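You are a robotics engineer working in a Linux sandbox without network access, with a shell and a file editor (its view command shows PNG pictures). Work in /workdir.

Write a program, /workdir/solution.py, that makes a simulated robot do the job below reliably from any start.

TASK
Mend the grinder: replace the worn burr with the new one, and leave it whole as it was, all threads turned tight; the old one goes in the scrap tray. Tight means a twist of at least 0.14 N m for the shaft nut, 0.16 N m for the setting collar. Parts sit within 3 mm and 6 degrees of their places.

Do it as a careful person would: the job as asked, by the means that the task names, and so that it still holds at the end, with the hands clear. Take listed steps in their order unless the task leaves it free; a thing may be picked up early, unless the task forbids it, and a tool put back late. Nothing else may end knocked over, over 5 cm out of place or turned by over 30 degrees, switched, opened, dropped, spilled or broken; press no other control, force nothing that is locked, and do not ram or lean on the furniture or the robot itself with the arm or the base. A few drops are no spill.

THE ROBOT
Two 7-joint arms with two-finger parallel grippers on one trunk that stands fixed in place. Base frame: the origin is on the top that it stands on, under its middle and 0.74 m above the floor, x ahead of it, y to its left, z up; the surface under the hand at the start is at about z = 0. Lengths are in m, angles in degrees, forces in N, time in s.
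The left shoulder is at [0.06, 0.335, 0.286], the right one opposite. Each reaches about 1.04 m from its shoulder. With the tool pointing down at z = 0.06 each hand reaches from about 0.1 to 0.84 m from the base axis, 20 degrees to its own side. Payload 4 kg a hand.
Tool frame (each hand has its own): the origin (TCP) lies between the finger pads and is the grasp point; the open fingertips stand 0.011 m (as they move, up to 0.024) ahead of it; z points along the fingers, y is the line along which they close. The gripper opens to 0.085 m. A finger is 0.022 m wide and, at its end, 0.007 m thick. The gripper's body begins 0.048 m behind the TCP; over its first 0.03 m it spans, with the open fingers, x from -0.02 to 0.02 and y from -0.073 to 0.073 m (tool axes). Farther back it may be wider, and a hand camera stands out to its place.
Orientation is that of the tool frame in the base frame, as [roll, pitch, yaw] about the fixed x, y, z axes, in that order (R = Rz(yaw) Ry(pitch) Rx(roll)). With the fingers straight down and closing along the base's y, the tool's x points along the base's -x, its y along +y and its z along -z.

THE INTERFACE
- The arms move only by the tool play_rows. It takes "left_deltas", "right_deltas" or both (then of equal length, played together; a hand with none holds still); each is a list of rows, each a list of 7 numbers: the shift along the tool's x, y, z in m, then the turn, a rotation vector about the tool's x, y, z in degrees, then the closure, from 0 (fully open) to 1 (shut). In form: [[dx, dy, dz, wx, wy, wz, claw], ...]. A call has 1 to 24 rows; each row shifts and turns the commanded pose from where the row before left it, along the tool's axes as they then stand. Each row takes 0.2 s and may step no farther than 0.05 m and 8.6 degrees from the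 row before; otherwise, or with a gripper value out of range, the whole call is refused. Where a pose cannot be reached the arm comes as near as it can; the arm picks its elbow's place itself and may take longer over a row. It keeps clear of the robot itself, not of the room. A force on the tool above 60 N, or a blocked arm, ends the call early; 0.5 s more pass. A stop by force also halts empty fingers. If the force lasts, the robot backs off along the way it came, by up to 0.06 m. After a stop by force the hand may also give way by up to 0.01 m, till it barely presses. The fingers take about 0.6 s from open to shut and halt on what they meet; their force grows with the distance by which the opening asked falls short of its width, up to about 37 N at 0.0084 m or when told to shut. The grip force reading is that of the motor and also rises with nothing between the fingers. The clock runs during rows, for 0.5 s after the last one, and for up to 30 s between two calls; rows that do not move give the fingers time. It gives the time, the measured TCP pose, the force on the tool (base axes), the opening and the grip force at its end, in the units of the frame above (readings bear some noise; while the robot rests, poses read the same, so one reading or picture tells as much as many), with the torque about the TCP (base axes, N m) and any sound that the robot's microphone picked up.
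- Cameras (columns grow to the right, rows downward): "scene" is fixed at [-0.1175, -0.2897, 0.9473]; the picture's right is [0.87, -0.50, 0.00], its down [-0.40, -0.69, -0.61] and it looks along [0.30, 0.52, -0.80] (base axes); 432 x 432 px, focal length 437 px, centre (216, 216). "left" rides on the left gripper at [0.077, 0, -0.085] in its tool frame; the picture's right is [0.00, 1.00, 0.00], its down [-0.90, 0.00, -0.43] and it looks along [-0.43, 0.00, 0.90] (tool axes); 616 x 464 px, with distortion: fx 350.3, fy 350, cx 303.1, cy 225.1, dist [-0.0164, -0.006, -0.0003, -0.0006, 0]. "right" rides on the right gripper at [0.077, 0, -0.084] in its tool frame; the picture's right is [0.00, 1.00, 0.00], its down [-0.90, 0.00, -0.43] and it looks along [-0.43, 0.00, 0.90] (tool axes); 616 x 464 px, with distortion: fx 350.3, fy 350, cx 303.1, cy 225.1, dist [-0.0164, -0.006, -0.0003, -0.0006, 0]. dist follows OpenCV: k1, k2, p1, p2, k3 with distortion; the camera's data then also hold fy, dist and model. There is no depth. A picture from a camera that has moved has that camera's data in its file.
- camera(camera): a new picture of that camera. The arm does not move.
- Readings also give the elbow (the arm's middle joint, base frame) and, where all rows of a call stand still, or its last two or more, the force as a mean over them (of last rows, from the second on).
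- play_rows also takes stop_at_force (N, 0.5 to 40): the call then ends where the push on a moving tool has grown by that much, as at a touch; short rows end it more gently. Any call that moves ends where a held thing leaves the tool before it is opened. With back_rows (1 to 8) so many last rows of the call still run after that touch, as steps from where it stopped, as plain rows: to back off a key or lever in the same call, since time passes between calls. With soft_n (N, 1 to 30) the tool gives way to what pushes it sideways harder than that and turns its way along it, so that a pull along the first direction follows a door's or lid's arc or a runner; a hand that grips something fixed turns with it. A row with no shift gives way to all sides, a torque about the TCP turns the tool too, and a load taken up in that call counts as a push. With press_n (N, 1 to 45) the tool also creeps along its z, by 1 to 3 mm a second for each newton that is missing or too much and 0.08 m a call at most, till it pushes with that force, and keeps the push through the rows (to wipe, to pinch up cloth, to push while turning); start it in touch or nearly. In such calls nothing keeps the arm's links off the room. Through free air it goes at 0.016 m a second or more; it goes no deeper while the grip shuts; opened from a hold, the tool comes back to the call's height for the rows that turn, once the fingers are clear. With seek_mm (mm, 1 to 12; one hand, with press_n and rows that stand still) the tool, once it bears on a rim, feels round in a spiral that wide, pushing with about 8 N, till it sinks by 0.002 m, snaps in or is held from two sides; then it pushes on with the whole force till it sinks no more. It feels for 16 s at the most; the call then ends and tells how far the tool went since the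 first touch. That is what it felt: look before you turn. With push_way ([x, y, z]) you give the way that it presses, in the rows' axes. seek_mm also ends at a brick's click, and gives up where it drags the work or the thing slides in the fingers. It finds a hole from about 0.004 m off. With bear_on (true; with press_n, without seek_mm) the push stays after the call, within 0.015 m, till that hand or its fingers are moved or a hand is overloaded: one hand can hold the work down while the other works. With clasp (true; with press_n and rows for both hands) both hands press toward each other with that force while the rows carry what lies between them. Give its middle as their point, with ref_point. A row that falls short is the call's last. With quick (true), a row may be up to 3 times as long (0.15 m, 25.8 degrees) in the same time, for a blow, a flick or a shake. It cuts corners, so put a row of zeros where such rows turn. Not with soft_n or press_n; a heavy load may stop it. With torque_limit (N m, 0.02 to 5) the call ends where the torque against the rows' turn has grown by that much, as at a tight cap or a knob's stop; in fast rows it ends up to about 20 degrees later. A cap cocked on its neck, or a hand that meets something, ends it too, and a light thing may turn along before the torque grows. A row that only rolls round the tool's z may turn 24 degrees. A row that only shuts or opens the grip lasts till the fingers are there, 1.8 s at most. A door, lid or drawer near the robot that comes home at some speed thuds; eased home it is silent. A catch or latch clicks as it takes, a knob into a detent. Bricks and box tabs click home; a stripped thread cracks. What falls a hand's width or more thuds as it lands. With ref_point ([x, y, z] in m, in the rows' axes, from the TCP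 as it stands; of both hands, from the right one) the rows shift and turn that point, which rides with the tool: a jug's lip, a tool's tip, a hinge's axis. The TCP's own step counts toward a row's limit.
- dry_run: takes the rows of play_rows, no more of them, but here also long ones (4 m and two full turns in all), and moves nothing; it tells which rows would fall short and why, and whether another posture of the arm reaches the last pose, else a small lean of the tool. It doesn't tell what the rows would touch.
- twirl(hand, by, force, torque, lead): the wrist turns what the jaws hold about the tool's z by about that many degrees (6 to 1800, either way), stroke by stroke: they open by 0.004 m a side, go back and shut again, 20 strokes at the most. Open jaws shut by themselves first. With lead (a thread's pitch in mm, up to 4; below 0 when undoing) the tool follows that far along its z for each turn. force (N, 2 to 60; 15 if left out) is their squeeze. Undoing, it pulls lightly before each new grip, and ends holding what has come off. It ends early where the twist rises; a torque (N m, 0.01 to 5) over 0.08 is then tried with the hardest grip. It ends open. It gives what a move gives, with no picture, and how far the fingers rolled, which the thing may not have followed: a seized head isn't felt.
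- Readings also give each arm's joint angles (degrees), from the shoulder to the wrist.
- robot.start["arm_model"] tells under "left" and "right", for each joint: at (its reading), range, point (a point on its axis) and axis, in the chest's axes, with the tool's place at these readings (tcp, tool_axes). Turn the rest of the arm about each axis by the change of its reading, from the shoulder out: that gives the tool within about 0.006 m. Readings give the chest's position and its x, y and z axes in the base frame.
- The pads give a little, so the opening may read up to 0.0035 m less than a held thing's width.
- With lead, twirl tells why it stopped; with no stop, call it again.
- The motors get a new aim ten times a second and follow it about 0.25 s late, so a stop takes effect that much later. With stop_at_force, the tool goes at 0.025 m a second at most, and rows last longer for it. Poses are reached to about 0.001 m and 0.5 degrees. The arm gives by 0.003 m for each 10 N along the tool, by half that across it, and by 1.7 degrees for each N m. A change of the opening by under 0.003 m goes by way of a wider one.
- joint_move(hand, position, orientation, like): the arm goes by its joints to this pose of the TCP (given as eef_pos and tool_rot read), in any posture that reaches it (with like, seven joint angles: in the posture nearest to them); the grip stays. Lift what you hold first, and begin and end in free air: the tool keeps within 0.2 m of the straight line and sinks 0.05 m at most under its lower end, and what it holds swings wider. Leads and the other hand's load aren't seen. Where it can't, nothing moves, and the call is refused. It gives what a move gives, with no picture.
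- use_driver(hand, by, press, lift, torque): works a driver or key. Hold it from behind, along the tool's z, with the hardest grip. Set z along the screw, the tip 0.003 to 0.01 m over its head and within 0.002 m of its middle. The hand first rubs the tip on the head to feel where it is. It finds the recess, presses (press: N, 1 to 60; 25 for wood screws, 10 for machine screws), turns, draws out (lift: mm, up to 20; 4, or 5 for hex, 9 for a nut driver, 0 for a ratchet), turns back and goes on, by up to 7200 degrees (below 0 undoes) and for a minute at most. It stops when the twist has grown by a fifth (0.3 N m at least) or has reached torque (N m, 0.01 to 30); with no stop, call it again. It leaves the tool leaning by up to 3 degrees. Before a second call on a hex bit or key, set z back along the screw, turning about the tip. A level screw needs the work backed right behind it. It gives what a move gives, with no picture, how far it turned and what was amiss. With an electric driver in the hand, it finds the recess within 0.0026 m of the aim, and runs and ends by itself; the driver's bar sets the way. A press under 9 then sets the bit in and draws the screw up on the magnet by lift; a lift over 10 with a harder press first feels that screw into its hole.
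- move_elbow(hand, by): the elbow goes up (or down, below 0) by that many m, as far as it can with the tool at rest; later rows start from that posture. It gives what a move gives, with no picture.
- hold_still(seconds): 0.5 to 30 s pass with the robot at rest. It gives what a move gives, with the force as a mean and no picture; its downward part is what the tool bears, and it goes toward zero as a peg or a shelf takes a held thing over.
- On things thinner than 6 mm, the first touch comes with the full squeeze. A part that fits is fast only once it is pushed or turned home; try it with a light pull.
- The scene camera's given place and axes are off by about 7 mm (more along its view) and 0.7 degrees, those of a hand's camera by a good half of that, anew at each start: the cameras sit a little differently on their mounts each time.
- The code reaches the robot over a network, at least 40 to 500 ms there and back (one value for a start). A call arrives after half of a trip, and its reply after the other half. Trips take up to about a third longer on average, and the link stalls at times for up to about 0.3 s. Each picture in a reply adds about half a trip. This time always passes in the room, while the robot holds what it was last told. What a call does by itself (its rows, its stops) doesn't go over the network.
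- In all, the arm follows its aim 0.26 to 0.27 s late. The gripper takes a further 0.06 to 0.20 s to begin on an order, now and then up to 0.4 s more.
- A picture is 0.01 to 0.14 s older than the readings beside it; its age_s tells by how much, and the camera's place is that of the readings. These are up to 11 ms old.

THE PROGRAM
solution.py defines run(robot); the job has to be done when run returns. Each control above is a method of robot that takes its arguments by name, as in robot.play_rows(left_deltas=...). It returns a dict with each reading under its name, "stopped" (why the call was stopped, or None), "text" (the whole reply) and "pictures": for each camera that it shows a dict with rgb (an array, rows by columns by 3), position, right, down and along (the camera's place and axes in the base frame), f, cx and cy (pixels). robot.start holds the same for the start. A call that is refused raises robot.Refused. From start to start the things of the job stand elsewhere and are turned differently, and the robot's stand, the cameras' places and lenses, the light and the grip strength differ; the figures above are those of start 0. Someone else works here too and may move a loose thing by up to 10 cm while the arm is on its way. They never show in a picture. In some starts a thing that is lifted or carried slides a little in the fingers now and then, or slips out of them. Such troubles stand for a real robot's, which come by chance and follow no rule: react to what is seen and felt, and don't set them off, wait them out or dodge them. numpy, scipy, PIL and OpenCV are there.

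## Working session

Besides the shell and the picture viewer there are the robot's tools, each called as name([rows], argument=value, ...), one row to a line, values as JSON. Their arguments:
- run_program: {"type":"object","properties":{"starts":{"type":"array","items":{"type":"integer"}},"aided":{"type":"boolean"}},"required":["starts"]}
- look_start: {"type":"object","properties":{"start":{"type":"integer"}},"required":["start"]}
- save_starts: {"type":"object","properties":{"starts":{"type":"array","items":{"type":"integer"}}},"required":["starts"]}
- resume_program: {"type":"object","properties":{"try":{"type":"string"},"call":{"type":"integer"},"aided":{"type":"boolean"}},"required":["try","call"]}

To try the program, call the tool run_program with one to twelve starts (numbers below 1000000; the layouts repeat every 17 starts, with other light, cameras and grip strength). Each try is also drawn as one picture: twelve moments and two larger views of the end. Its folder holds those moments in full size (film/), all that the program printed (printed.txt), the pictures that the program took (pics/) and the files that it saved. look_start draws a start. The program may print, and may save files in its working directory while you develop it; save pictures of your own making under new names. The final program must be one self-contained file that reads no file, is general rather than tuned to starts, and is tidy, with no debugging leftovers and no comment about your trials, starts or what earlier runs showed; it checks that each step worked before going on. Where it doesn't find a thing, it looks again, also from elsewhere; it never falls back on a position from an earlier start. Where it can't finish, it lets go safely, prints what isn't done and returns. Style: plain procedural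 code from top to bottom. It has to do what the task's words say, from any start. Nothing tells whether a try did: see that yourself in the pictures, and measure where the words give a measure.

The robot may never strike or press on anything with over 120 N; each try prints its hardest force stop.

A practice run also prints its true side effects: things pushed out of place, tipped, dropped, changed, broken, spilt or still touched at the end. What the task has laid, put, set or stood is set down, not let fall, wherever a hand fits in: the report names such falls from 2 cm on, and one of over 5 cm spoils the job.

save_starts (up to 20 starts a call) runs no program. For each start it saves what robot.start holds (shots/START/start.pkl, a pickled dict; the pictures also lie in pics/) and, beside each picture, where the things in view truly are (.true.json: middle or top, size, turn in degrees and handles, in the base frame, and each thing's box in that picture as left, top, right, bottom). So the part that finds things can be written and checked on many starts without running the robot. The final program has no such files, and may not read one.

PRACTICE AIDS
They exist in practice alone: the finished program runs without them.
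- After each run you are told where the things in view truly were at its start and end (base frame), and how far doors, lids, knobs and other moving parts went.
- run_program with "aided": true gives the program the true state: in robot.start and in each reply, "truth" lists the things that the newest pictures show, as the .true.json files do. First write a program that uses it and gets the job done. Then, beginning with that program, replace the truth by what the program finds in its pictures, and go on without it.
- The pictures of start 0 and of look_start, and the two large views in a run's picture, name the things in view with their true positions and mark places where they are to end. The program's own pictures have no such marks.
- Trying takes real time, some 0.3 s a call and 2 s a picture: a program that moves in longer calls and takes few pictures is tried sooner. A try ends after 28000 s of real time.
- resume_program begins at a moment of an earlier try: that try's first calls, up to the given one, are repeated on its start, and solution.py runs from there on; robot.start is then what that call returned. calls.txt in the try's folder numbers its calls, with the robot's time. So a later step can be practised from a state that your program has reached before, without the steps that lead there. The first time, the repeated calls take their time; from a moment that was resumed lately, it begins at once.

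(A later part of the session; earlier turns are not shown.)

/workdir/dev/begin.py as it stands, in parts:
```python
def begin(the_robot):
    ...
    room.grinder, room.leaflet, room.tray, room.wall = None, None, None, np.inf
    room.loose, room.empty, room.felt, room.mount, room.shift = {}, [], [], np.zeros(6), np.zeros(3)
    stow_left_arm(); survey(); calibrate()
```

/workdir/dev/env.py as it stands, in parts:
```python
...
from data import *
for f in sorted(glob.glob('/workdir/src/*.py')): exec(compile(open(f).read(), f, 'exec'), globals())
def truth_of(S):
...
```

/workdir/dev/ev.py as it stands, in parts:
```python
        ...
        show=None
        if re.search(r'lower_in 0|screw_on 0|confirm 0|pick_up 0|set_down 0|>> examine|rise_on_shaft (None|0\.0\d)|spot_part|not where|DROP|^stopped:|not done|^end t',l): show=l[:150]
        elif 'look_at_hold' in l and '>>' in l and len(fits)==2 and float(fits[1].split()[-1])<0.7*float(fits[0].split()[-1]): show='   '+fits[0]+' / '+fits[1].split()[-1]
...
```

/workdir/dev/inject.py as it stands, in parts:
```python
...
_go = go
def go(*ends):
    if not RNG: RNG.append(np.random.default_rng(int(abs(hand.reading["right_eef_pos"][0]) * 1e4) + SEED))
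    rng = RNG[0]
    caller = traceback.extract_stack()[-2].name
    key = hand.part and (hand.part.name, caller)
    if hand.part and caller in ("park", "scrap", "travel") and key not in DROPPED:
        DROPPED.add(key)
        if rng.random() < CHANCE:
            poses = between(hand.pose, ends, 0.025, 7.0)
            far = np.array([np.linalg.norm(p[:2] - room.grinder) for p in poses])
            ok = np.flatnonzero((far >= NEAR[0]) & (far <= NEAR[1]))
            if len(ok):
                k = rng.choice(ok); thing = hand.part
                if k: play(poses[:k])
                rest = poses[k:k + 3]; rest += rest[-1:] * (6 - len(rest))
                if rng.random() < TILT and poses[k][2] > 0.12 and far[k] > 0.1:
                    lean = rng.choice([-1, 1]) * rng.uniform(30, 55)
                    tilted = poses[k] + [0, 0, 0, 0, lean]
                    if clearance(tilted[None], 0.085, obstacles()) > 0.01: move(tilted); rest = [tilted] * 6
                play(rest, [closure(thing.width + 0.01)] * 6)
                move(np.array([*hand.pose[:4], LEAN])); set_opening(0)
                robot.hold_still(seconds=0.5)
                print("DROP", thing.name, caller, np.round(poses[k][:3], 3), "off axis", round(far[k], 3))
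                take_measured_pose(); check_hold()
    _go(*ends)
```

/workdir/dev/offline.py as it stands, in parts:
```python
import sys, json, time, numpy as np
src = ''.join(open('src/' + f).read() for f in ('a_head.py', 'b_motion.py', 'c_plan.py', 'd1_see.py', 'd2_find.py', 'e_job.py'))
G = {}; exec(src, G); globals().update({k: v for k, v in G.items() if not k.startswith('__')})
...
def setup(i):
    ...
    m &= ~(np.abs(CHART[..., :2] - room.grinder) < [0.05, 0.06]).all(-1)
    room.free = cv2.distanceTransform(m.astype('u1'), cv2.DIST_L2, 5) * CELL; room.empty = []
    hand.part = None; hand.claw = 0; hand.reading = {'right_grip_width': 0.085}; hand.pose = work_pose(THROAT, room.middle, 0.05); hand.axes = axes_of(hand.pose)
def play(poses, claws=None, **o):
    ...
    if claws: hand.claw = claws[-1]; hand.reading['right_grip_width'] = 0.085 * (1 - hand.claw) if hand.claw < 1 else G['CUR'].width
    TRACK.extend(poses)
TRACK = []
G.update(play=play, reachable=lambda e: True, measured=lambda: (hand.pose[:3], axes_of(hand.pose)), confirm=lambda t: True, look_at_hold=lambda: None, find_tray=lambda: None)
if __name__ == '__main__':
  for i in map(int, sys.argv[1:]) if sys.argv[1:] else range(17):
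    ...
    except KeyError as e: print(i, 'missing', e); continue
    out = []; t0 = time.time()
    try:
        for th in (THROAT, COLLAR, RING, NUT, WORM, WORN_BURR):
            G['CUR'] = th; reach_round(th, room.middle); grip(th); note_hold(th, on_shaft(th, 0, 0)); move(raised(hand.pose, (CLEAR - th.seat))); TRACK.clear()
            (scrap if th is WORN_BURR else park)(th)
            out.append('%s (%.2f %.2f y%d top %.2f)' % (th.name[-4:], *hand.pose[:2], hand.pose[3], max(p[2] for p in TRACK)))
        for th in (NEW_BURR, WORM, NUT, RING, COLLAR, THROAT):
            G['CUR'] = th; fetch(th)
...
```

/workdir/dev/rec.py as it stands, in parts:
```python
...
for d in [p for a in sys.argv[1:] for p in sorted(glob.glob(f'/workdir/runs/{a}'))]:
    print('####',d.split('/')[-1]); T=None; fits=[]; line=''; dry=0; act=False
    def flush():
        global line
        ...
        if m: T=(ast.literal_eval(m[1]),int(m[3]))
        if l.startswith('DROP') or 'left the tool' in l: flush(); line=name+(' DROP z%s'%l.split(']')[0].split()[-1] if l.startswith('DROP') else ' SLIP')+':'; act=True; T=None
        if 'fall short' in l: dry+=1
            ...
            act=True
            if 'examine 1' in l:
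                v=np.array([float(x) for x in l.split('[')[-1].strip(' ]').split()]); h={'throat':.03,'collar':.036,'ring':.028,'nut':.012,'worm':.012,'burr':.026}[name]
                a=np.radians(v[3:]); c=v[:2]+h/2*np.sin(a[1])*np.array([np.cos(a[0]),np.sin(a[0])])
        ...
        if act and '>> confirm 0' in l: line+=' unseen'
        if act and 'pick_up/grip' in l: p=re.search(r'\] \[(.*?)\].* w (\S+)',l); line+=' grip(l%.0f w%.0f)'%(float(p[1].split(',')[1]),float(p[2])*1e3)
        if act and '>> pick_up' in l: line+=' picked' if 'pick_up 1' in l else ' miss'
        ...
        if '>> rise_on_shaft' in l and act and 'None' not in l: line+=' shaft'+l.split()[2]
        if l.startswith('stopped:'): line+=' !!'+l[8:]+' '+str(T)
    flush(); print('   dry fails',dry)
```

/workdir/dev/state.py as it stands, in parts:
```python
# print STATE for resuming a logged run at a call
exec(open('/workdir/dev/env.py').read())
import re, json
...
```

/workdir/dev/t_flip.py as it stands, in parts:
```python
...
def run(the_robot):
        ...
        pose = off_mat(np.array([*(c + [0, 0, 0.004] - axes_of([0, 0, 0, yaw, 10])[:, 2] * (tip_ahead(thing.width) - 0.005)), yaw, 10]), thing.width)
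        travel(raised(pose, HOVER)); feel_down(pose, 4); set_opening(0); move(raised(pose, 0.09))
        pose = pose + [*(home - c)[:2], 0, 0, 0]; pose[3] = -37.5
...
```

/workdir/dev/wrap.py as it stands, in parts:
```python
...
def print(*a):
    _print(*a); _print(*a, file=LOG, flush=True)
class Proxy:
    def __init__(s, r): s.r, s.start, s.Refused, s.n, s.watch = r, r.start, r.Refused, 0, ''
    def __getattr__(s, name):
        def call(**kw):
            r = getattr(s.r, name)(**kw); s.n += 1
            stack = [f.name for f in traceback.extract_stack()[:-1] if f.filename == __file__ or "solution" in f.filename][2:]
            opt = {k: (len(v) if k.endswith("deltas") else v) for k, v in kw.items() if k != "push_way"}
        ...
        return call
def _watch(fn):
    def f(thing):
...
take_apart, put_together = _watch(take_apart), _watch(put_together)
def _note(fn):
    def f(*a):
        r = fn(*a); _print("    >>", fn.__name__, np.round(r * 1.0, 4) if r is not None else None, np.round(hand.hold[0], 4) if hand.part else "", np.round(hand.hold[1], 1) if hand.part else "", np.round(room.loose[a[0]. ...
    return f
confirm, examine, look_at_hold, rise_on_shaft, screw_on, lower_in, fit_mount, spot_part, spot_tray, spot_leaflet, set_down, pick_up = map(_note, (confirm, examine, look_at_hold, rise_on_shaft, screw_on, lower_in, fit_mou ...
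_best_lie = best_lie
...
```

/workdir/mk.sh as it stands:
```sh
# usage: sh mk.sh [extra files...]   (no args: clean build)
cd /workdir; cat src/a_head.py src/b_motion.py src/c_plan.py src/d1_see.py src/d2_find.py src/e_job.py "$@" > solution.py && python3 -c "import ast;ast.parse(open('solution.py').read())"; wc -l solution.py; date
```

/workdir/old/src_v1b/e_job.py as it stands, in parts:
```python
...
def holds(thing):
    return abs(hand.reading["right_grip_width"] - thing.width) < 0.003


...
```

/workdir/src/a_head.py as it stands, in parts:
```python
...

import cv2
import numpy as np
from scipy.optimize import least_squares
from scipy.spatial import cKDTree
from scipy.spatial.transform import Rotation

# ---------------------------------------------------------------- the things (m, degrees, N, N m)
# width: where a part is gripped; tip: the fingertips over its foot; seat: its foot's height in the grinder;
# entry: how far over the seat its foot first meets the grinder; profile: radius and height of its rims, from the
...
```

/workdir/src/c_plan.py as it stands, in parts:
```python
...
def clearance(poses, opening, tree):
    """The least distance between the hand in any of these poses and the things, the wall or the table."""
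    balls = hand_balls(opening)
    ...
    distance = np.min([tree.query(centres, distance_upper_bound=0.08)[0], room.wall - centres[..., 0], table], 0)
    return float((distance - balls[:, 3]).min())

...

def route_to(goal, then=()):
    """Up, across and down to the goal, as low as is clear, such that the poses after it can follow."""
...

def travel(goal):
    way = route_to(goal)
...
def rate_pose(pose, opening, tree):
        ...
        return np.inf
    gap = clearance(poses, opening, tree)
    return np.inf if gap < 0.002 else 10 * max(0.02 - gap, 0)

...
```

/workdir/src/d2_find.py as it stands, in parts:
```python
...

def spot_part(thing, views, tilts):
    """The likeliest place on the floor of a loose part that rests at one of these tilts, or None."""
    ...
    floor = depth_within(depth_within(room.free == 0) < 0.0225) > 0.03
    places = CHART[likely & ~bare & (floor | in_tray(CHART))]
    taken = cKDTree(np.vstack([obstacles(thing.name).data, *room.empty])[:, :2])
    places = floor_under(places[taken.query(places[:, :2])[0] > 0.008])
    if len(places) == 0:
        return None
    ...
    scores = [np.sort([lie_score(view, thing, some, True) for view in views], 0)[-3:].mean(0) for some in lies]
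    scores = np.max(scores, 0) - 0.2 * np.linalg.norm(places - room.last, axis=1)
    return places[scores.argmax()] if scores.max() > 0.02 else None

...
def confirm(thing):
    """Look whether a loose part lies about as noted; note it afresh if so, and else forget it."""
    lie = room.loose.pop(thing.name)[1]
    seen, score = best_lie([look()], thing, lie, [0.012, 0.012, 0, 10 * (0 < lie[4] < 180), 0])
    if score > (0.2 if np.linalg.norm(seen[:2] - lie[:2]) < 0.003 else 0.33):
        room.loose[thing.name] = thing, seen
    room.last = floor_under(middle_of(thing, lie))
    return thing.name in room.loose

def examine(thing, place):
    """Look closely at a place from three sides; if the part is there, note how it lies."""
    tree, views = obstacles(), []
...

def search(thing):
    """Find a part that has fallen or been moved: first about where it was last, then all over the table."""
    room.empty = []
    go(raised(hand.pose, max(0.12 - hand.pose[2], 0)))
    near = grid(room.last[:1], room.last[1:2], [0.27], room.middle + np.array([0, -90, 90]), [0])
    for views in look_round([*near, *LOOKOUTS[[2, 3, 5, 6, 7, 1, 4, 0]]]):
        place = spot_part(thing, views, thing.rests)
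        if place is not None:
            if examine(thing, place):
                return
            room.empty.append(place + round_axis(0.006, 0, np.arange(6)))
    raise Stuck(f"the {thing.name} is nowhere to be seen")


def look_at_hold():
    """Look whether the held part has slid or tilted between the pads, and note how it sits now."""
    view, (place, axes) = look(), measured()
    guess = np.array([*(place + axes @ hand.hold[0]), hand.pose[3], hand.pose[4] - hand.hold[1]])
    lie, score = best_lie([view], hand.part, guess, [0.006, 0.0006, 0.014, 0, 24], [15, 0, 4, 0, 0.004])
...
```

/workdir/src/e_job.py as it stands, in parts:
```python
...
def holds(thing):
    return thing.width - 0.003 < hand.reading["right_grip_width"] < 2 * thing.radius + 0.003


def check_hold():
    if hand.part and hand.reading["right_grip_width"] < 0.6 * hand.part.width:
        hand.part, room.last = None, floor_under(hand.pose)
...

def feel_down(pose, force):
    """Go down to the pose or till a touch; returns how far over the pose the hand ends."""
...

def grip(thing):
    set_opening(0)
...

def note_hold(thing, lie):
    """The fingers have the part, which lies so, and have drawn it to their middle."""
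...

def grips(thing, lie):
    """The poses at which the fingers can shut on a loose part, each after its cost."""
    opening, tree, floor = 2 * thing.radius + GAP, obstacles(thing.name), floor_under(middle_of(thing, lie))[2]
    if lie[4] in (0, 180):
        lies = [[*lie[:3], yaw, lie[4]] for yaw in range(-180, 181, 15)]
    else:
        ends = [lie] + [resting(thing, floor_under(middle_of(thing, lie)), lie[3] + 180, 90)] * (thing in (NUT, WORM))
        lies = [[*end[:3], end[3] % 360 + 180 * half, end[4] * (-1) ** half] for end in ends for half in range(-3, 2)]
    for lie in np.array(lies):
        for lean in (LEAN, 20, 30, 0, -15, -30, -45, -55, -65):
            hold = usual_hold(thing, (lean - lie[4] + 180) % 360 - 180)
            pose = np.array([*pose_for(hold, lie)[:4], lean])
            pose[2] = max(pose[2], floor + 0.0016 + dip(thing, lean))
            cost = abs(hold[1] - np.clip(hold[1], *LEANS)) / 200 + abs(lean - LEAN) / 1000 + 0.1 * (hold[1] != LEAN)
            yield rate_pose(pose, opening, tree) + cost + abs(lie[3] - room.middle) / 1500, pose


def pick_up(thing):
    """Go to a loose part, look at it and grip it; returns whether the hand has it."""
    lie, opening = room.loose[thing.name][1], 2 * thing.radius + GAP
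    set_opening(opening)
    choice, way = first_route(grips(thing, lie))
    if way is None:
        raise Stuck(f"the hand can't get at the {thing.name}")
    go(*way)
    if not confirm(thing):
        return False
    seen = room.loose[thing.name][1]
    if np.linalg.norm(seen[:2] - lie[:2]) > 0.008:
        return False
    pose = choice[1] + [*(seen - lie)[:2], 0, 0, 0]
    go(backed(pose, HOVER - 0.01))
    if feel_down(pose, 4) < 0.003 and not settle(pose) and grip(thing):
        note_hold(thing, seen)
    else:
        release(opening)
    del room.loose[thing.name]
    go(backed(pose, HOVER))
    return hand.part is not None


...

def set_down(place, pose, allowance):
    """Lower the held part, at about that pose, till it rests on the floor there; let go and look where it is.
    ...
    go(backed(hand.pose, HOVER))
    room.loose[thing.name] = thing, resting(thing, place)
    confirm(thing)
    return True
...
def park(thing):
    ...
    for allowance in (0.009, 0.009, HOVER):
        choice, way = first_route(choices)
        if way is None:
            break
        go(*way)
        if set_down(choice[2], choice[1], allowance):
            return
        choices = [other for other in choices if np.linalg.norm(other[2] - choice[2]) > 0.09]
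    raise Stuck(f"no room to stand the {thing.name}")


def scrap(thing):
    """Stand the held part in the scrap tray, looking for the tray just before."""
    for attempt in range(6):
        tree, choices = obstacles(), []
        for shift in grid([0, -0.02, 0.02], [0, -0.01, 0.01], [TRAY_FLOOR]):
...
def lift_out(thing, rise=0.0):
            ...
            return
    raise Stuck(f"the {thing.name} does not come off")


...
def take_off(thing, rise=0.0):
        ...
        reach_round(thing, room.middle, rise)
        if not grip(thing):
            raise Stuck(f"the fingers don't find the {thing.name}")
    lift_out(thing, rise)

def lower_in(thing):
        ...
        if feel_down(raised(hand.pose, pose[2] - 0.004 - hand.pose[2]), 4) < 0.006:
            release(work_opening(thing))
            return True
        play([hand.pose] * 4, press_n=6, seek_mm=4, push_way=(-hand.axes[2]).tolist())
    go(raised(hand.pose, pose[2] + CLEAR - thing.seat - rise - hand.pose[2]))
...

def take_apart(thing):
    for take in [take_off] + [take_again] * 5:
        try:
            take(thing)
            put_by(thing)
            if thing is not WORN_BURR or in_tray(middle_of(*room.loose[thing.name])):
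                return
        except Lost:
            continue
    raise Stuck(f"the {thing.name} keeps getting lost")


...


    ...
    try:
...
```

```bash
cd /workdir && grep -E "^1(29|3[0-9]|4[0-3]) " runs/036_start406/log.txt | sed -E 's/F \[[^]]*\]//' | cut -c1-250; grep -E "^13[0-9]" runs/036_start406/calls.txt | cut -c1-600 | tail -4
```

```text
129 go/go/move/play 2 t 233.6 [0.1759, 0.1021, 0.0845] [-179.9, 19.9, -120.1]  T 0.03 w 0.0592   [('collar', [0.178, 0.106, 0.061], -74.0, 180)]
130 park/first_route/route_to/reachable dry_run right hand would fall short: row 4 (row 4: the arm would meet the robot's body; short by 0.004 m and 4.0 degrees; another posture of the arm reaches t
131 park/first_route/route_to/reachable dry_run right hand would fall short: row 5 (row 5: the arm would meet the robot's body; short by 0.008 m and 10.0 degrees; another posture of the arm reaches 
132 park/first_route/route_to/reachable dry_run right hand would fall short: row 5 (row 5: the arm would meet the robot's body; short by 0.006 m and 4.0 degrees; another posture of the arm reaches t
133 park/first_route/route_to/reachable dry_run right hand would fall short: row 5 (row 5: the arm would meet the robot's body; short by 0.01 m and 4.0 degrees; another posture of the arm reaches th
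134 park/first_route/route_to/reachable dry_run right hand would fall short: row 5 (row 5: the arm would meet the robot's body; short by 0.021 m and 10.0 degrees; another posture of the arm reaches 
135 park/first_route/route_to/reachable dry_run right hand would fall short: row 5 (row 5: the arm would meet the robot's body; short by 0.009 m and 11.0 degrees; another posture of the arm reaches 
136 park/first_route/route_to/reachable dry_run right hand would fall short: row 4 (row 4: the arm would meet the robot's body; short by 0.004 m and 3.0 degrees; another posture of the arm reaches t
137 park/first_route/route_to/reachable dry_run right hand would fall short: row 5 (row 5: the arm would meet the robot's body; short by 0.011 m and 7.0 degrees; another posture of the arm reaches t
138 park/first_route/route_to/reachable dry_run every row is in reach
139 go/go/move/play 22 t 239.7 [0.2833, -0.0002, 0.1104] [-180.0, -53.6, -44.1]  T -0.03 w 0.0586   [('collar', [0.299, -0.015, 0.1], 31.0, 107)]
140 park/first_route/route_to/reachable dry_run every row is in reach
141 go/go/move/play 5 t 242.2 [0.2788, 0.0124, 0.0627] [180.0, -59.7, -37.7]  T 0.01 w 0.0586   [('collar', [0.297, -0.001, 0.054], 43.0, 101)]
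142 set_down/f/look_at_hold/look camera [('collar', [0.297, -0.001, 0.055], 42.0, 101)]
143 go/go/move/play 2 t 243.8 [0.3087, -0.0116, 0.08] [180.0, -59.6, -37.7]  T 0.01 w 0.0586   [('collar', [0.326, -0.025, 0.072], 43.0, 101)]
136 234.9 s dry_run
137 235.1 s dry_run
138 235.2 s dry_run
139 239.7 s play_rows
```

```bash
cd /workdir && mkdir -p old/src_v2 && cp src/* old/src_v2/ && python3 - <<'EOF'
def sub(path, old, new, count=1):
    s = open(path).read(); assert s.count(old) >= 1, (path, old); open(path, 'w').write(s.replace(old, new, count))
def cut(path, a, b, new):
    s = open(path).read(); i = s.index(a); j = s.index(b, i) if b else len(s); open(path, 'w').write(s[:i] + new + s[j:])
c='src/c_plan.py'
sub(c,'"""The least distance between the hand in any of these poses and the things, the wall or the table."""','"""For each pose, the distance between the hand and the things, the wall or the table."""')
sub(c,"return float((distance - balls[:, 3]).min())","return (distance - balls[:, 3]).min(-1)")
sub(c,"gap = clearance(poses, opening, tree)\n","gap = clearance(poses, opening, tree).min()\n")
cut(c,'def route_to','def travel','''def way_over(corners, tree, shadow):
    """The way through the corners that keeps as low as is clear, after its cost.

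    A part is carried close over the table and round the other things rather than over them."""
    way = np.array([hand.pose, *between(hand.pose, corners, 0.02, 10.0)])
    levels = np.arange(0.045 + np.linalg.norm(hand.hold[0]) if hand.part else 0.11, 0.46, 0.02)
    poses = np.repeat(way[:, None], len(levels), 1)
    poses[..., 2] = levels[::-1]
    gaps = clearance(poses.reshape(-1, 5), hand.reading["right_grip_width"], tree).reshape(len(way), -1)
    gaps = np.minimum.accumulate(gaps, 1).clip(max=0.015)
    heights = maximum_filter1d(levels[(gaps[:, ::-1] > gaps[:, :1] - 0.001).argmax(1)], 3)
    way[:, 2] = heights if hand.part else np.maximum(heights, way[:, 2])
    if gaps[:, 0].min() < min(gaps[0, 0], 0.004) - 0.001 or not within_reach(way):
        return np.inf, None
    way = np.array([hand.pose, *way, corners[-1]])
    tolls = 1 + 50 * np.pad(0.015 - gaps[:, 0], (1, 0))
    if hand.part:
        tolls += 20 * way[1:, 2] + 150 * np.maximum(hand.part.radius + 0.04 - shadow.query(way[1:, :2])[0], 0)
    return np.linalg.norm(np.diff(way[:, :3], axis=0), axis=1) @ tolls, way[1:]


def route_to(goal, then=()):
    """The best way to the goal, straight or round a corner, such that the poses after it can follow; or None."""
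    start, tree = hand.pose, obstacles()
    if np.linalg.norm((goal - start)[:2]) < 0.005 and abs(goal[3] - start[3]) < 5:
        return [goal]
    shadow = cKDTree(np.unique(tree.data[:, :2].round(2), axis=0))
    ways = [way_over([goal], tree, shadow)]
    for corner in grid(np.arange(0.09, 0.45, 0.06), np.arange(-0.27, 0.14, 0.08)):
        before, after = np.linalg.norm(corner - start[:2]), np.linalg.norm(corner - goal[:2])
        if before + after < min(ways[0][0], np.linalg.norm((goal - start)[:2]) + 0.3):
            between_ends = start + (goal - start) * before / (before + after)
            ways.append(way_over([np.array([*corner, *between_ends[2:]]), goal], tree, shadow))
    for cost, way in sorted(ways, key=lambda way: way[0])[:4]:
        if cost < np.inf and reachable([*way[:-2:len(way) // 14 + 2], *way[-2:], *then]):
            return list(way)
    return None


''')
sub('src/a_head.py','from scipy.optimize','from scipy.ndimage import maximum_filter1d\nfrom scipy.optimize')
EOF
python3 - <<'EOF'
s=open('/workdir/dev/offline.py').read()
s=s.replace("    TRACK.extend(poses)\n","    TRACK.extend(poses)\n    if hand.part: CARRY.extend(poses); CARRY.append(np.full(5, np.nan)) if hand.part is not LAST[0] else None\n    LAST[0] = hand.part\n").replace("TRACK = []","TRACK = []; CARRY = []; LAST = [None]; IMS = []")
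s=s.replace("    out = []; t0 = time.time()","    out = []; t0 = time.time(); CARRY.clear(); pts = None")
s=s.replace("        for th in (NEW_BURR, WORM","        pts = obstacles().data\n        for th in (NEW_BURR, WORM")
s+='''    import cv2
    im = np.full((420, 330, 3), 255, 'u1'); px = lambda p: (int((p[0] + 0.1) * 500), int((0.42 - p[1]) * 500))
    for p in (pts if pts is not None else obstacles().data): cv2.circle(im, px(p), 1, (170, 170, 170), -1)
    for p in CARRY:
        if np.isfinite(p[0]): cv2.circle(im, px(p), 2, (0, 150, 0) if p[2] < 0.1 else (0, 0, 255) if p[2] < 0.15 else (255, 0, 0), -1)
    IMS.append(im)
  sys.path.insert(0, 'dev'); from data import sheet; sheet(IMS, 6)
'''
open('/workdir/dev/offline.py','w').write(s)
EOF
python3 dev/offline.py 2>&1 | awk '{print $1, $NF}' | tr '\n' ';'
```

```text
0 8s;1 8s;2 15s;3 8s;4 15s;5 14s;6 14s;7 23s;8 15s;9 9s;10 14s;11 'scrap';12 10s;13 8s;14 10s;15 10s;16 11s;
```

View /workdir/pics/m.png

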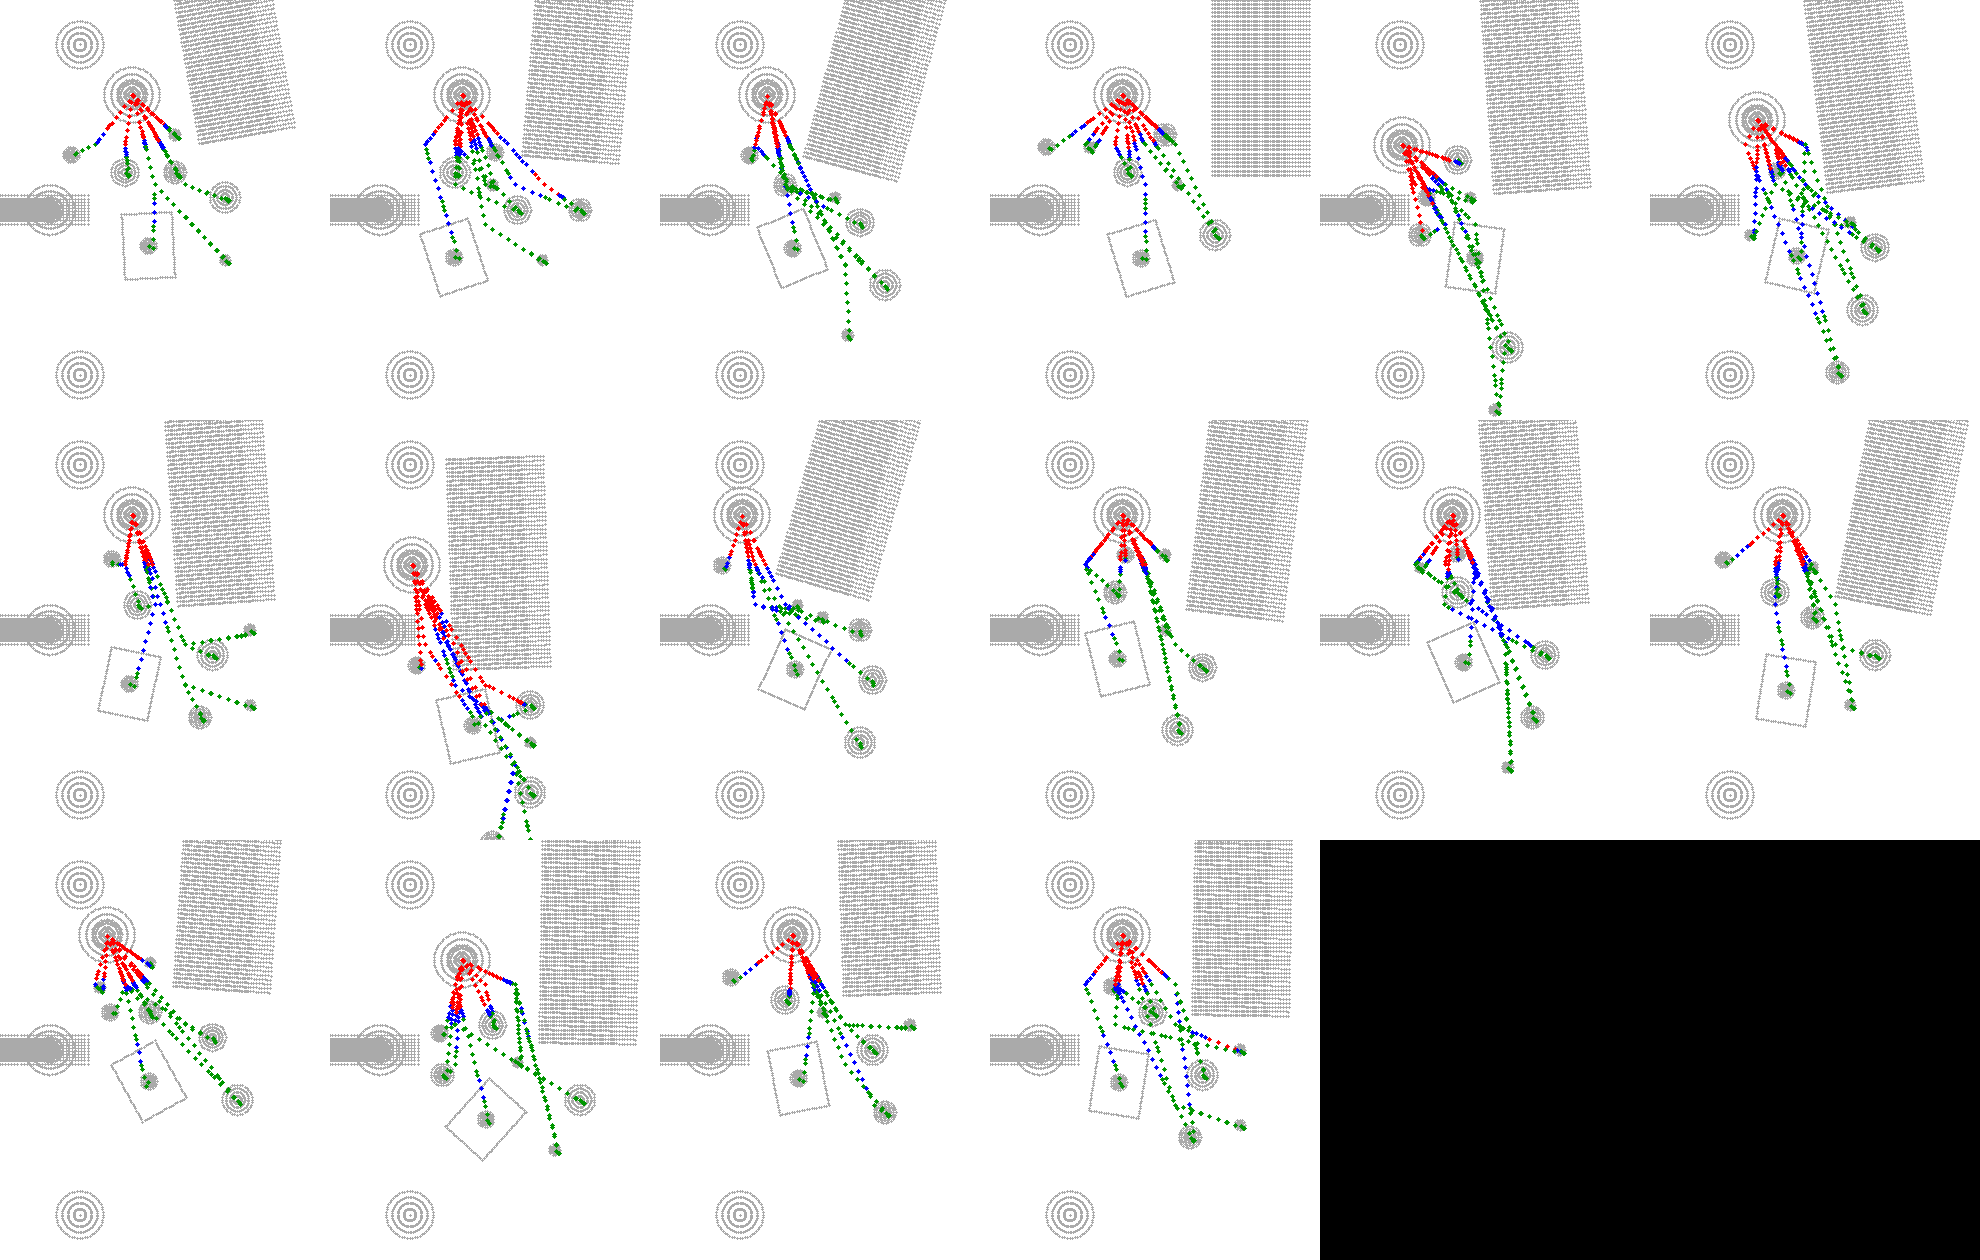

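```bash
cd /workdir && cat > dev/ed.py <<'EOF'
def sub(path, old, new, count=1):
    s = open(path).read(); assert s.count(old) >= 1, (path, old); open(path, 'w').write(s.replace(old, new, count))
def cut(path, a, b, new):
    s = open(path).read(); i = s.index(a); j = s.index(b, i) if b else len(s); open(path, 'w').write(s[:i] + new + s[j:])
A, B, C, D1, D2, E = ['/workdir/src/' + f + '.py' for f in ('a_head', 'b_motion', 'c_plan', 'd1_see', 'd2_find', 'e_job')]
EOF
python3 - <<'EOF'
exec(open('/workdir/dev/ed.py').read())
sub(D2,'''def spot_part(thing''','''def doubt_of(places):
    """What a score counts less at these places, for the times that the part was sought there in vain."""
    return sum(0.1 * (np.linalg.norm(places[..., :2] - place[:2], axis=-1) < 0.025) for place in room.doubts)


def spot_part(thing''')
cut(D2,'''    places = CHART[likely & ~bare''','''    if len(places) == 0''','''    places = CHART[likely & ~bare & (floor | in_tray(CHART)) & (CHART[..., 1] < room.grinder[1] + 0.08)]
    places = floor_under(places[cKDTree(obstacles(thing.name).data[:, :2]).query(places[:, :2])[0] > 0.008])
''')
sub(D2,"scores = np.max(scores, 0) - 0.2 * np.linalg.norm(places - room.last, axis=1)\n    return places[scores.argmax()] if scores.max() > 0.02 else None",
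"scores = np.max(scores, 0) - doubt_of(places) - 0.15 * np.linalg.norm(places - room.last, axis=1)\n    return places[scores.argmax()] if scores.max() > 0.05 else None")
sub(D2,'"""Look closely at a place from three sides; if the part is there, note how it lies."""','"""Look closely at a place from three sides: how well the part is borne out there, and how it lies."""')
sub(D2,"""        choice, way = first_route(choices)
        if way:
            go(*way)
            views.append(look())
            choices = [other for other in choices if abs(other[1][3] - choice[1][3]) > 50]
    fits = [best_lie(views, thing, resting(thing, place, 0, tilt), [0.014, 0.014, 0, 180 * (0 < tilt < 180), 0])
            for tilt in thing.rests if views]
    lie, score = max(fits, key=lambda fit: fit[1], default=(None, 0))
    if score > 0.22:
        if thing is RING and lie[4] == 0 and np.mean([shows_teeth(view, lie) for view in views]) < 0.5:
            lie = resting(thing, lie, 0, 180)
        room.loose[thing.name] = thing, lie
    return score > 0.22
""","""        choice, way = first_route(choices, 10)
        if way is None:
            break
        go(*way)
        views.append(look())
        choices = [other for other in choices if abs(other[1][3] - choice[1][3]) > 50]
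    if not views:
        return 0, None
    lie, score = max((best_lie(views, thing, resting(thing, place, 0, tilt), [0.014, 0.014, 0, 180 * (tilt % 180 > 0), 0])
                      for tilt in thing.rests), key=lambda fit: fit[1])
    if thing is RING and lie[4] == 0 and np.mean([shows_teeth(view, lie) for view in views]) < 0.5:
        lie = resting(thing, lie, 0, 180)
    return score - doubt_of(place), lie
""")
cut(D2,'def search','def look_at_hold','''def search(thing):
    """Find a part that has fallen or been moved: first about where it was last, then all over the table."""
    go(raised(hand.pose, max(0.12 - hand.pose[2], 0)))
    near = grid(room.last[:1], room.last[1:2], [0.27], room.middle + np.array([0, -90, 90]), [0])
    best = 0.2, None
    for views in look_round([*near, *LOOKOUTS[[2, 3, 5, 6, 7, 1, 4, 0]]]):
        place = spot_part(thing, views, thing.rests)
        if place is not None:
            best = max(best, examine(thing, place), key=lambda found: found[0])
            if best[0] > 0.3:
                break
            room.doubts.append(place)
    if best[1] is None:
        raise Stuck(f"the {thing.name} is nowhere to be seen")
    room.loose[thing.name], room.last = (thing, best[1]), floor_under(middle_of(thing, best[1]))


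''')
sub(D2,'''"""Look whether a loose part lies about as noted; note it afresh if so, and else forget it."""''','''"""Look whether a loose part stands about where noted; note it afresh if so, and else forget it."""''')
sub(D2,"[0.012, 0.012, 0, 10 * (0 < lie[4] < 180), 0])","[0.012, 0.012, 0, 0, 0])")
sub(D2,"    room.last = floor_under(middle_of(thing, lie))\n    return thing.name in room.loose","    return thing.name in room.loose")

sub(E,'''    return thing.width - 0.003 < hand.reading["right_grip_width"] < 2 * thing.radius + 0.003
''','''    return abs(hand.reading["right_grip_width"] - thing.width) < 0.003
''')
sub(E,'''hand.reading["right_grip_width"] < 0.6 * hand.part.width:''','''hand.reading["right_grip_width"] < 0.006:''')
cut(E,'def go(','def feel_down','''def go(*ends):
    """Move through free air; where the arm falls short of the way, try another."""
    for _ in range(3):
        stopped = move(*ends)
        check_hold()
        ends = stopped == "fell short" and route_to(ends[-1])
        if not ends:
            break
    if stopped:
        raise Stuck(f"the hand was stopped on its way ({stopped})")


''')
cut(E,'def grip(thing)','def note_hold','')
cut(E,'def grips(','def set_down','''def grips(thing, lie):
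    """The poses at which the fingers can shut on a loose part, each after its cost and before the lie it then has.

    For a part that has fallen over, the best are those from which the hand can lean far enough to stand it up."""
    place, tree = floor_under(middle_of(thing, lie)), obstacles(thing.name)
    for yaw in lie[3] % 15 + np.arange(-195, 181, 15):
        cosine = np.cos(np.radians(yaw - lie[3]))
        tilt = lie[4] * (-1 if cosine < 0 else 1)
        for tilt in {tilt, -tilt} if thing in (NUT, WORM) else [tilt]:
            taken = resting(thing, place, yaw, tilt)
            for lean in (LEAN, 20, 30, 0, -15, -30, -45, -60):
                hold = usual_hold(thing, (lean - tilt + 180) % 360 - 180)
                pose = np.array([*pose_for(hold, taken)[:4], lean])
                pose[2] = max(pose[2], place[2] + 0.0016 + dip(thing, lean))
                cost = abs(hold[1] - np.clip(hold[1], *LEANS)) / 200 + abs(lean - LEAN) / 600 + 0.1 * (hold[1] != LEAN)
                cost += abs(yaw - room.middle) / 1500 + (tilt % 180 > 0) * (1 - abs(cosine)) ** 0.5 / 2
                yield rate_pose(pose, 2 * thing.radius + GAP, tree) + cost, pose, taken


def pick_up(thing):
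    """Go to a loose part, look at it if it stands, and grip it; returns whether the hand has it."""
    lie, opening = room.loose[thing.name][1], 2 * thing.radius + GAP
    room.last = floor_under(middle_of(thing, lie))
    set_opening(opening)
    choice, way = first_route(grips(thing, lie), 40)
    if way is not None:
        go(*way)
        if lie[4] == 0 and not confirm(thing):
            return False
        shift = np.array([*(room.loose[thing.name][1] - lie)[:2], 0, 0, 0])
        if np.linalg.norm(shift) > 0.008:
            return False
        pose = choice[1] + shift
        go(backed(pose, HOVER - 0.01))
        if feel_down(pose, 4) < 0.003 and not settle(pose):
            set_opening(0)
        width = hand.reading["right_grip_width"]
        if holds(thing) or (lie[4] != 0 and min(thing.width, thing.height) - 0.003 < width < opening - GAP + 0.003):
            note_hold(thing, choice[2] + shift)
        else:
            release(opening)
        go(backed(pose, HOVER))
    del room.loose[thing.name]
    room.doubts = [] if hand.part else [*room.doubts, room.last]
    return hand.part is not None


def fetch(thing):
    """Take up a loose part by its sides; one that has fallen over is first stood up again."""
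    for _ in range(12):
        if thing.name not in room.loose:
            search(thing)
        upright = room.loose[thing.name][1][4] == 0
        if pick_up(thing):
            if upright:
                return
            park(thing)
            room.loose.pop(thing.name, None)
    raise Stuck(f"the {thing.name} could not be picked up")


''')
sub(E,"    room.loose[thing.name] = thing, resting(thing, place)\n","    room.loose[thing.name], room.last = (thing, resting(thing, place)), place\n")
sub(E,'''        if not grip(thing):
            raise Stuck(f"the fingers don't find the {thing.name}")
    lift_out''','''        set_opening(0)
        if not holds(thing):
            raise Stuck(f"the fingers don't find the {thing.name}")
    lift_out''')
sub(E,'''            return
    raise Stuck(f"the {thing.name} does not come off")''','''            return
    release(work_opening(thing))
    raise Stuck(f"the {thing.name} does not come off")''')
cut(E,'def take_apart','def let_go_safely','''def take_apart(thing):
    put_by(thing)
    return thing is not WORN_BURR or in_tray(middle_of(*room.loose[thing.name]))


def put_together(thing):
    fit(thing)
    room.last = floor_under(hand.pose)
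    return (not thing.pitch or screw_on(thing)) and rise_on_shaft(thing) == 0


def do_step(thing, take, finish):
    """Take a part and finish with it; where that goes wrong, take it up from wherever it is then."""
    room.doubts, setbacks = [], 0
    for attempt in range(8):
        try:
            if not hand.part:
                (take_again if attempt else take)(thing)
            if finish(thing):
                return
        except Lost:
            continue
        except Stuck:
            setbacks += 1
            if setbacks == 3:
                raise
    raise Stuck(f"the {thing.name} does not stay where it is put")


''')
cut(E,"    room.loose, room.empty, room.felt",None,'''    room.loose, room.doubts, room.felt, room.mount, room.shift = {}, [], [], np.zeros(6), np.zeros(3)
    steps = [(thing, take_off, take_apart) for thing in (THROAT, COLLAR, RING, NUT, WORM, WORN_BURR)]
    steps += [(thing, fetch, put_together) for thing in (NEW_BURR, WORM, NUT, RING, COLLAR, THROAT)]
    try:
        stow_left_arm()
        survey()
        calibrate()
        while steps:
            do_step(*steps[0])
            steps.pop(0)
        go(raised(hand.pose, 0.08))
        print("the grinder is mended")
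    except (Stuck, robot.Refused) as why:
        let_go_safely()
        print(f"stopped: {why}")
        print("not done: " + ", ".join(("put on the " if take is fetch else "take off the ") + thing.name
                                       for thing, take, _ in steps))
''')
W='/workdir/dev/wrap.py'
cut(W,'def _watch','def _note','''_do_step = do_step
def do_step(thing, take, finish):
    robot.watch = thing.name; _print("==", finish.__name__, thing.name, "call", robot.n, "t", hand.reading["t"], file=LOG); return _do_step(thing, take, finish)
_stuck_init = Exception.__init__
def _stuck(self, *a): _stuck_init(self, *a); _print("STUCK", *a, file=LOG, flush=True)
Stuck.__init__ = _stuck
_examine = examine
def examine(thing, place):
    score, lie = _examine(thing, place); _print("    >> examine", "%.2f" % score, None if lie is None else np.round(lie, 4).tolist(), file=LOG); return score, lie
''')
sub(W,'confirm, examine, look_at_hold, rise_on_shaft, screw_on, lower_in, fit_mount, spot_part, spot_tray, spot_leaflet, set_down, pick_up = map(_note, (confirm, examine, ','confirm, look_at_hold, rise_on_shaft, screw_on, lower_in, fit_mount, spot_part, spot_tray, spot_leaflet, set_down, pick_up = map(_note, (confirm, ')
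sub(W,'in ("confirm", "examine") and r','== "confirm" and r')
sub(W,'[:-1] if f.filename == __file__ or "solution" in f.filename][2:]','[:-1] if (f.filename == __file__ or "solution" in f.filename) and f.name not in ("f", "do_step", "play", "move")][2:]')
sub('/workdir/dev/begin.py','room.empty','room.doubts')
sub('/workdir/dev/env.py','room.empty','room.doubts')
sub('/workdir/dev/offline.py','room.empty','room.doubts')
sub('/workdir/dev/offline.py','grip(th);','set_opening(0);')
sub('/workdir/dev/inject.py','obstacles()) > 0.01','obstacles())[0] > 0.01')
sub('/workdir/dev/inject.py','poses[k][2] > 0.12 and far[k] > 0.1','poses[k][2] > 0.09 and far[k] > 0.1')
R='/workdir/dev/rec.py'
sub(R,"if 'examine 1' in l:\n                v=np.array([float(x) for x in l.split('[')[-1].strip(' ]').split()])","if float(l.split()[2])>0.2:\n                v=np.array(ast.literal_eval('['+l.split('[')[-1]))")
sub(R,"'pick_up/grip' in l:","'pick_up/set_opening' in l and 'feel' in prev:")
sub(R,"        if l.startswith('stopped:'): line+=' !!'+l[8:]+' '+str(T)","        if l.startswith('STUCK'): line+=' !!'+l[5:]+' '+str(T)\n        if l.startswith('stopped:'): line+=' FAILED'\n        if l[:1].isdigit(): prev='feel' if 'pick_up/settle' in l else ''")
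sub(R,"act=False\n    def","act=False; prev=''\n    def")
sub('/workdir/dev/ev.py','not where|DROP|','not where|DROP|STUCK|')
EOF
python3 dev/offline.py 0 7 8 2>&1 | cut -c1-250; grep -n "thing in (NUT, WORM)" src/*
```

```text
0 [0.164 0.23 ] roat (0.16 0.07 y-37 top 0.22) llar (0.36 0.02 y-37 top 0.22) ring (0.26 0.07 y-37 top 0.22)  nut (0.36 -0.11 y-37 top 0.21) worm (0.26 0.14 y-37 top 0.21) burr (0.21 -0.08 y-30 top 0.23) new y15 l10 9s
7 [0.064 0.13 ] roat (0.31 -0.16 y-37 top 0.22) llar (0.31 -0.33 y-37 top 0.22) ring (0.23 -0.43 y-37 top 0.22)  nut (0.31 -0.23 y-37 top 0.21) worm (0.31 -0.46 y-37 top 0.21) burr (0.20 -0.19 y15 top 0.23) new y-30 l10 22s
8 [0.064 0.23 ] roat (0.33 -0.11 y-75 top 0.22) llar (0.30 -0.23 y-75 top 0.22) ring (0.30 -0.01 y-75 top 0.22)  nut (0.18 0.04 y-75 top 0.21) worm (0.23 0.01 y-75 top 0.21) burr (0.18 -0.09 y-60 top 0.23) new y-45 l10 14s
src/e_job.py:54:        for tilt in {tilt, -tilt} if thing in (NUT, WORM) else [tilt]:
```

```bash
cd /workdir && cat > /tmp/cfg.py <<'EOF'
SEED, CHANCE, NEAR, TILT = 2, 0.6, (0, 1), 0.0
EOF
python3 - <<'EOF'
exec(open('/workdir/dev/ed.py').read())
sub('/workdir/dev/inject.py','print("DROP"','_print("DROP"')
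sub('/workdir/dev/inject.py','round(far[k], 3))','round(far[k], 3), file=LOG)')
sub('/workdir/dev/wrap.py','    _print(*a); _print(*a, file=LOG, flush=True)','    _print(*a, file=LOG, flush=True)\n    if str(a[0]).startswith(("stopped", "the grinder is")): _print(*a)')
sub('/workdir/dev/rec.py',"' DROP z%s'%l.split(']')[0].split()[-1]","' DROP z%s r%s'%(l.split(']')[0].split()[-1],l.split()[-1])")
EOF
sh mk.sh dev/wrap.py /tmp/cfg.py dev/inject.py
```

```text
1287 solution.py
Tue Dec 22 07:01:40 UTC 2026
```

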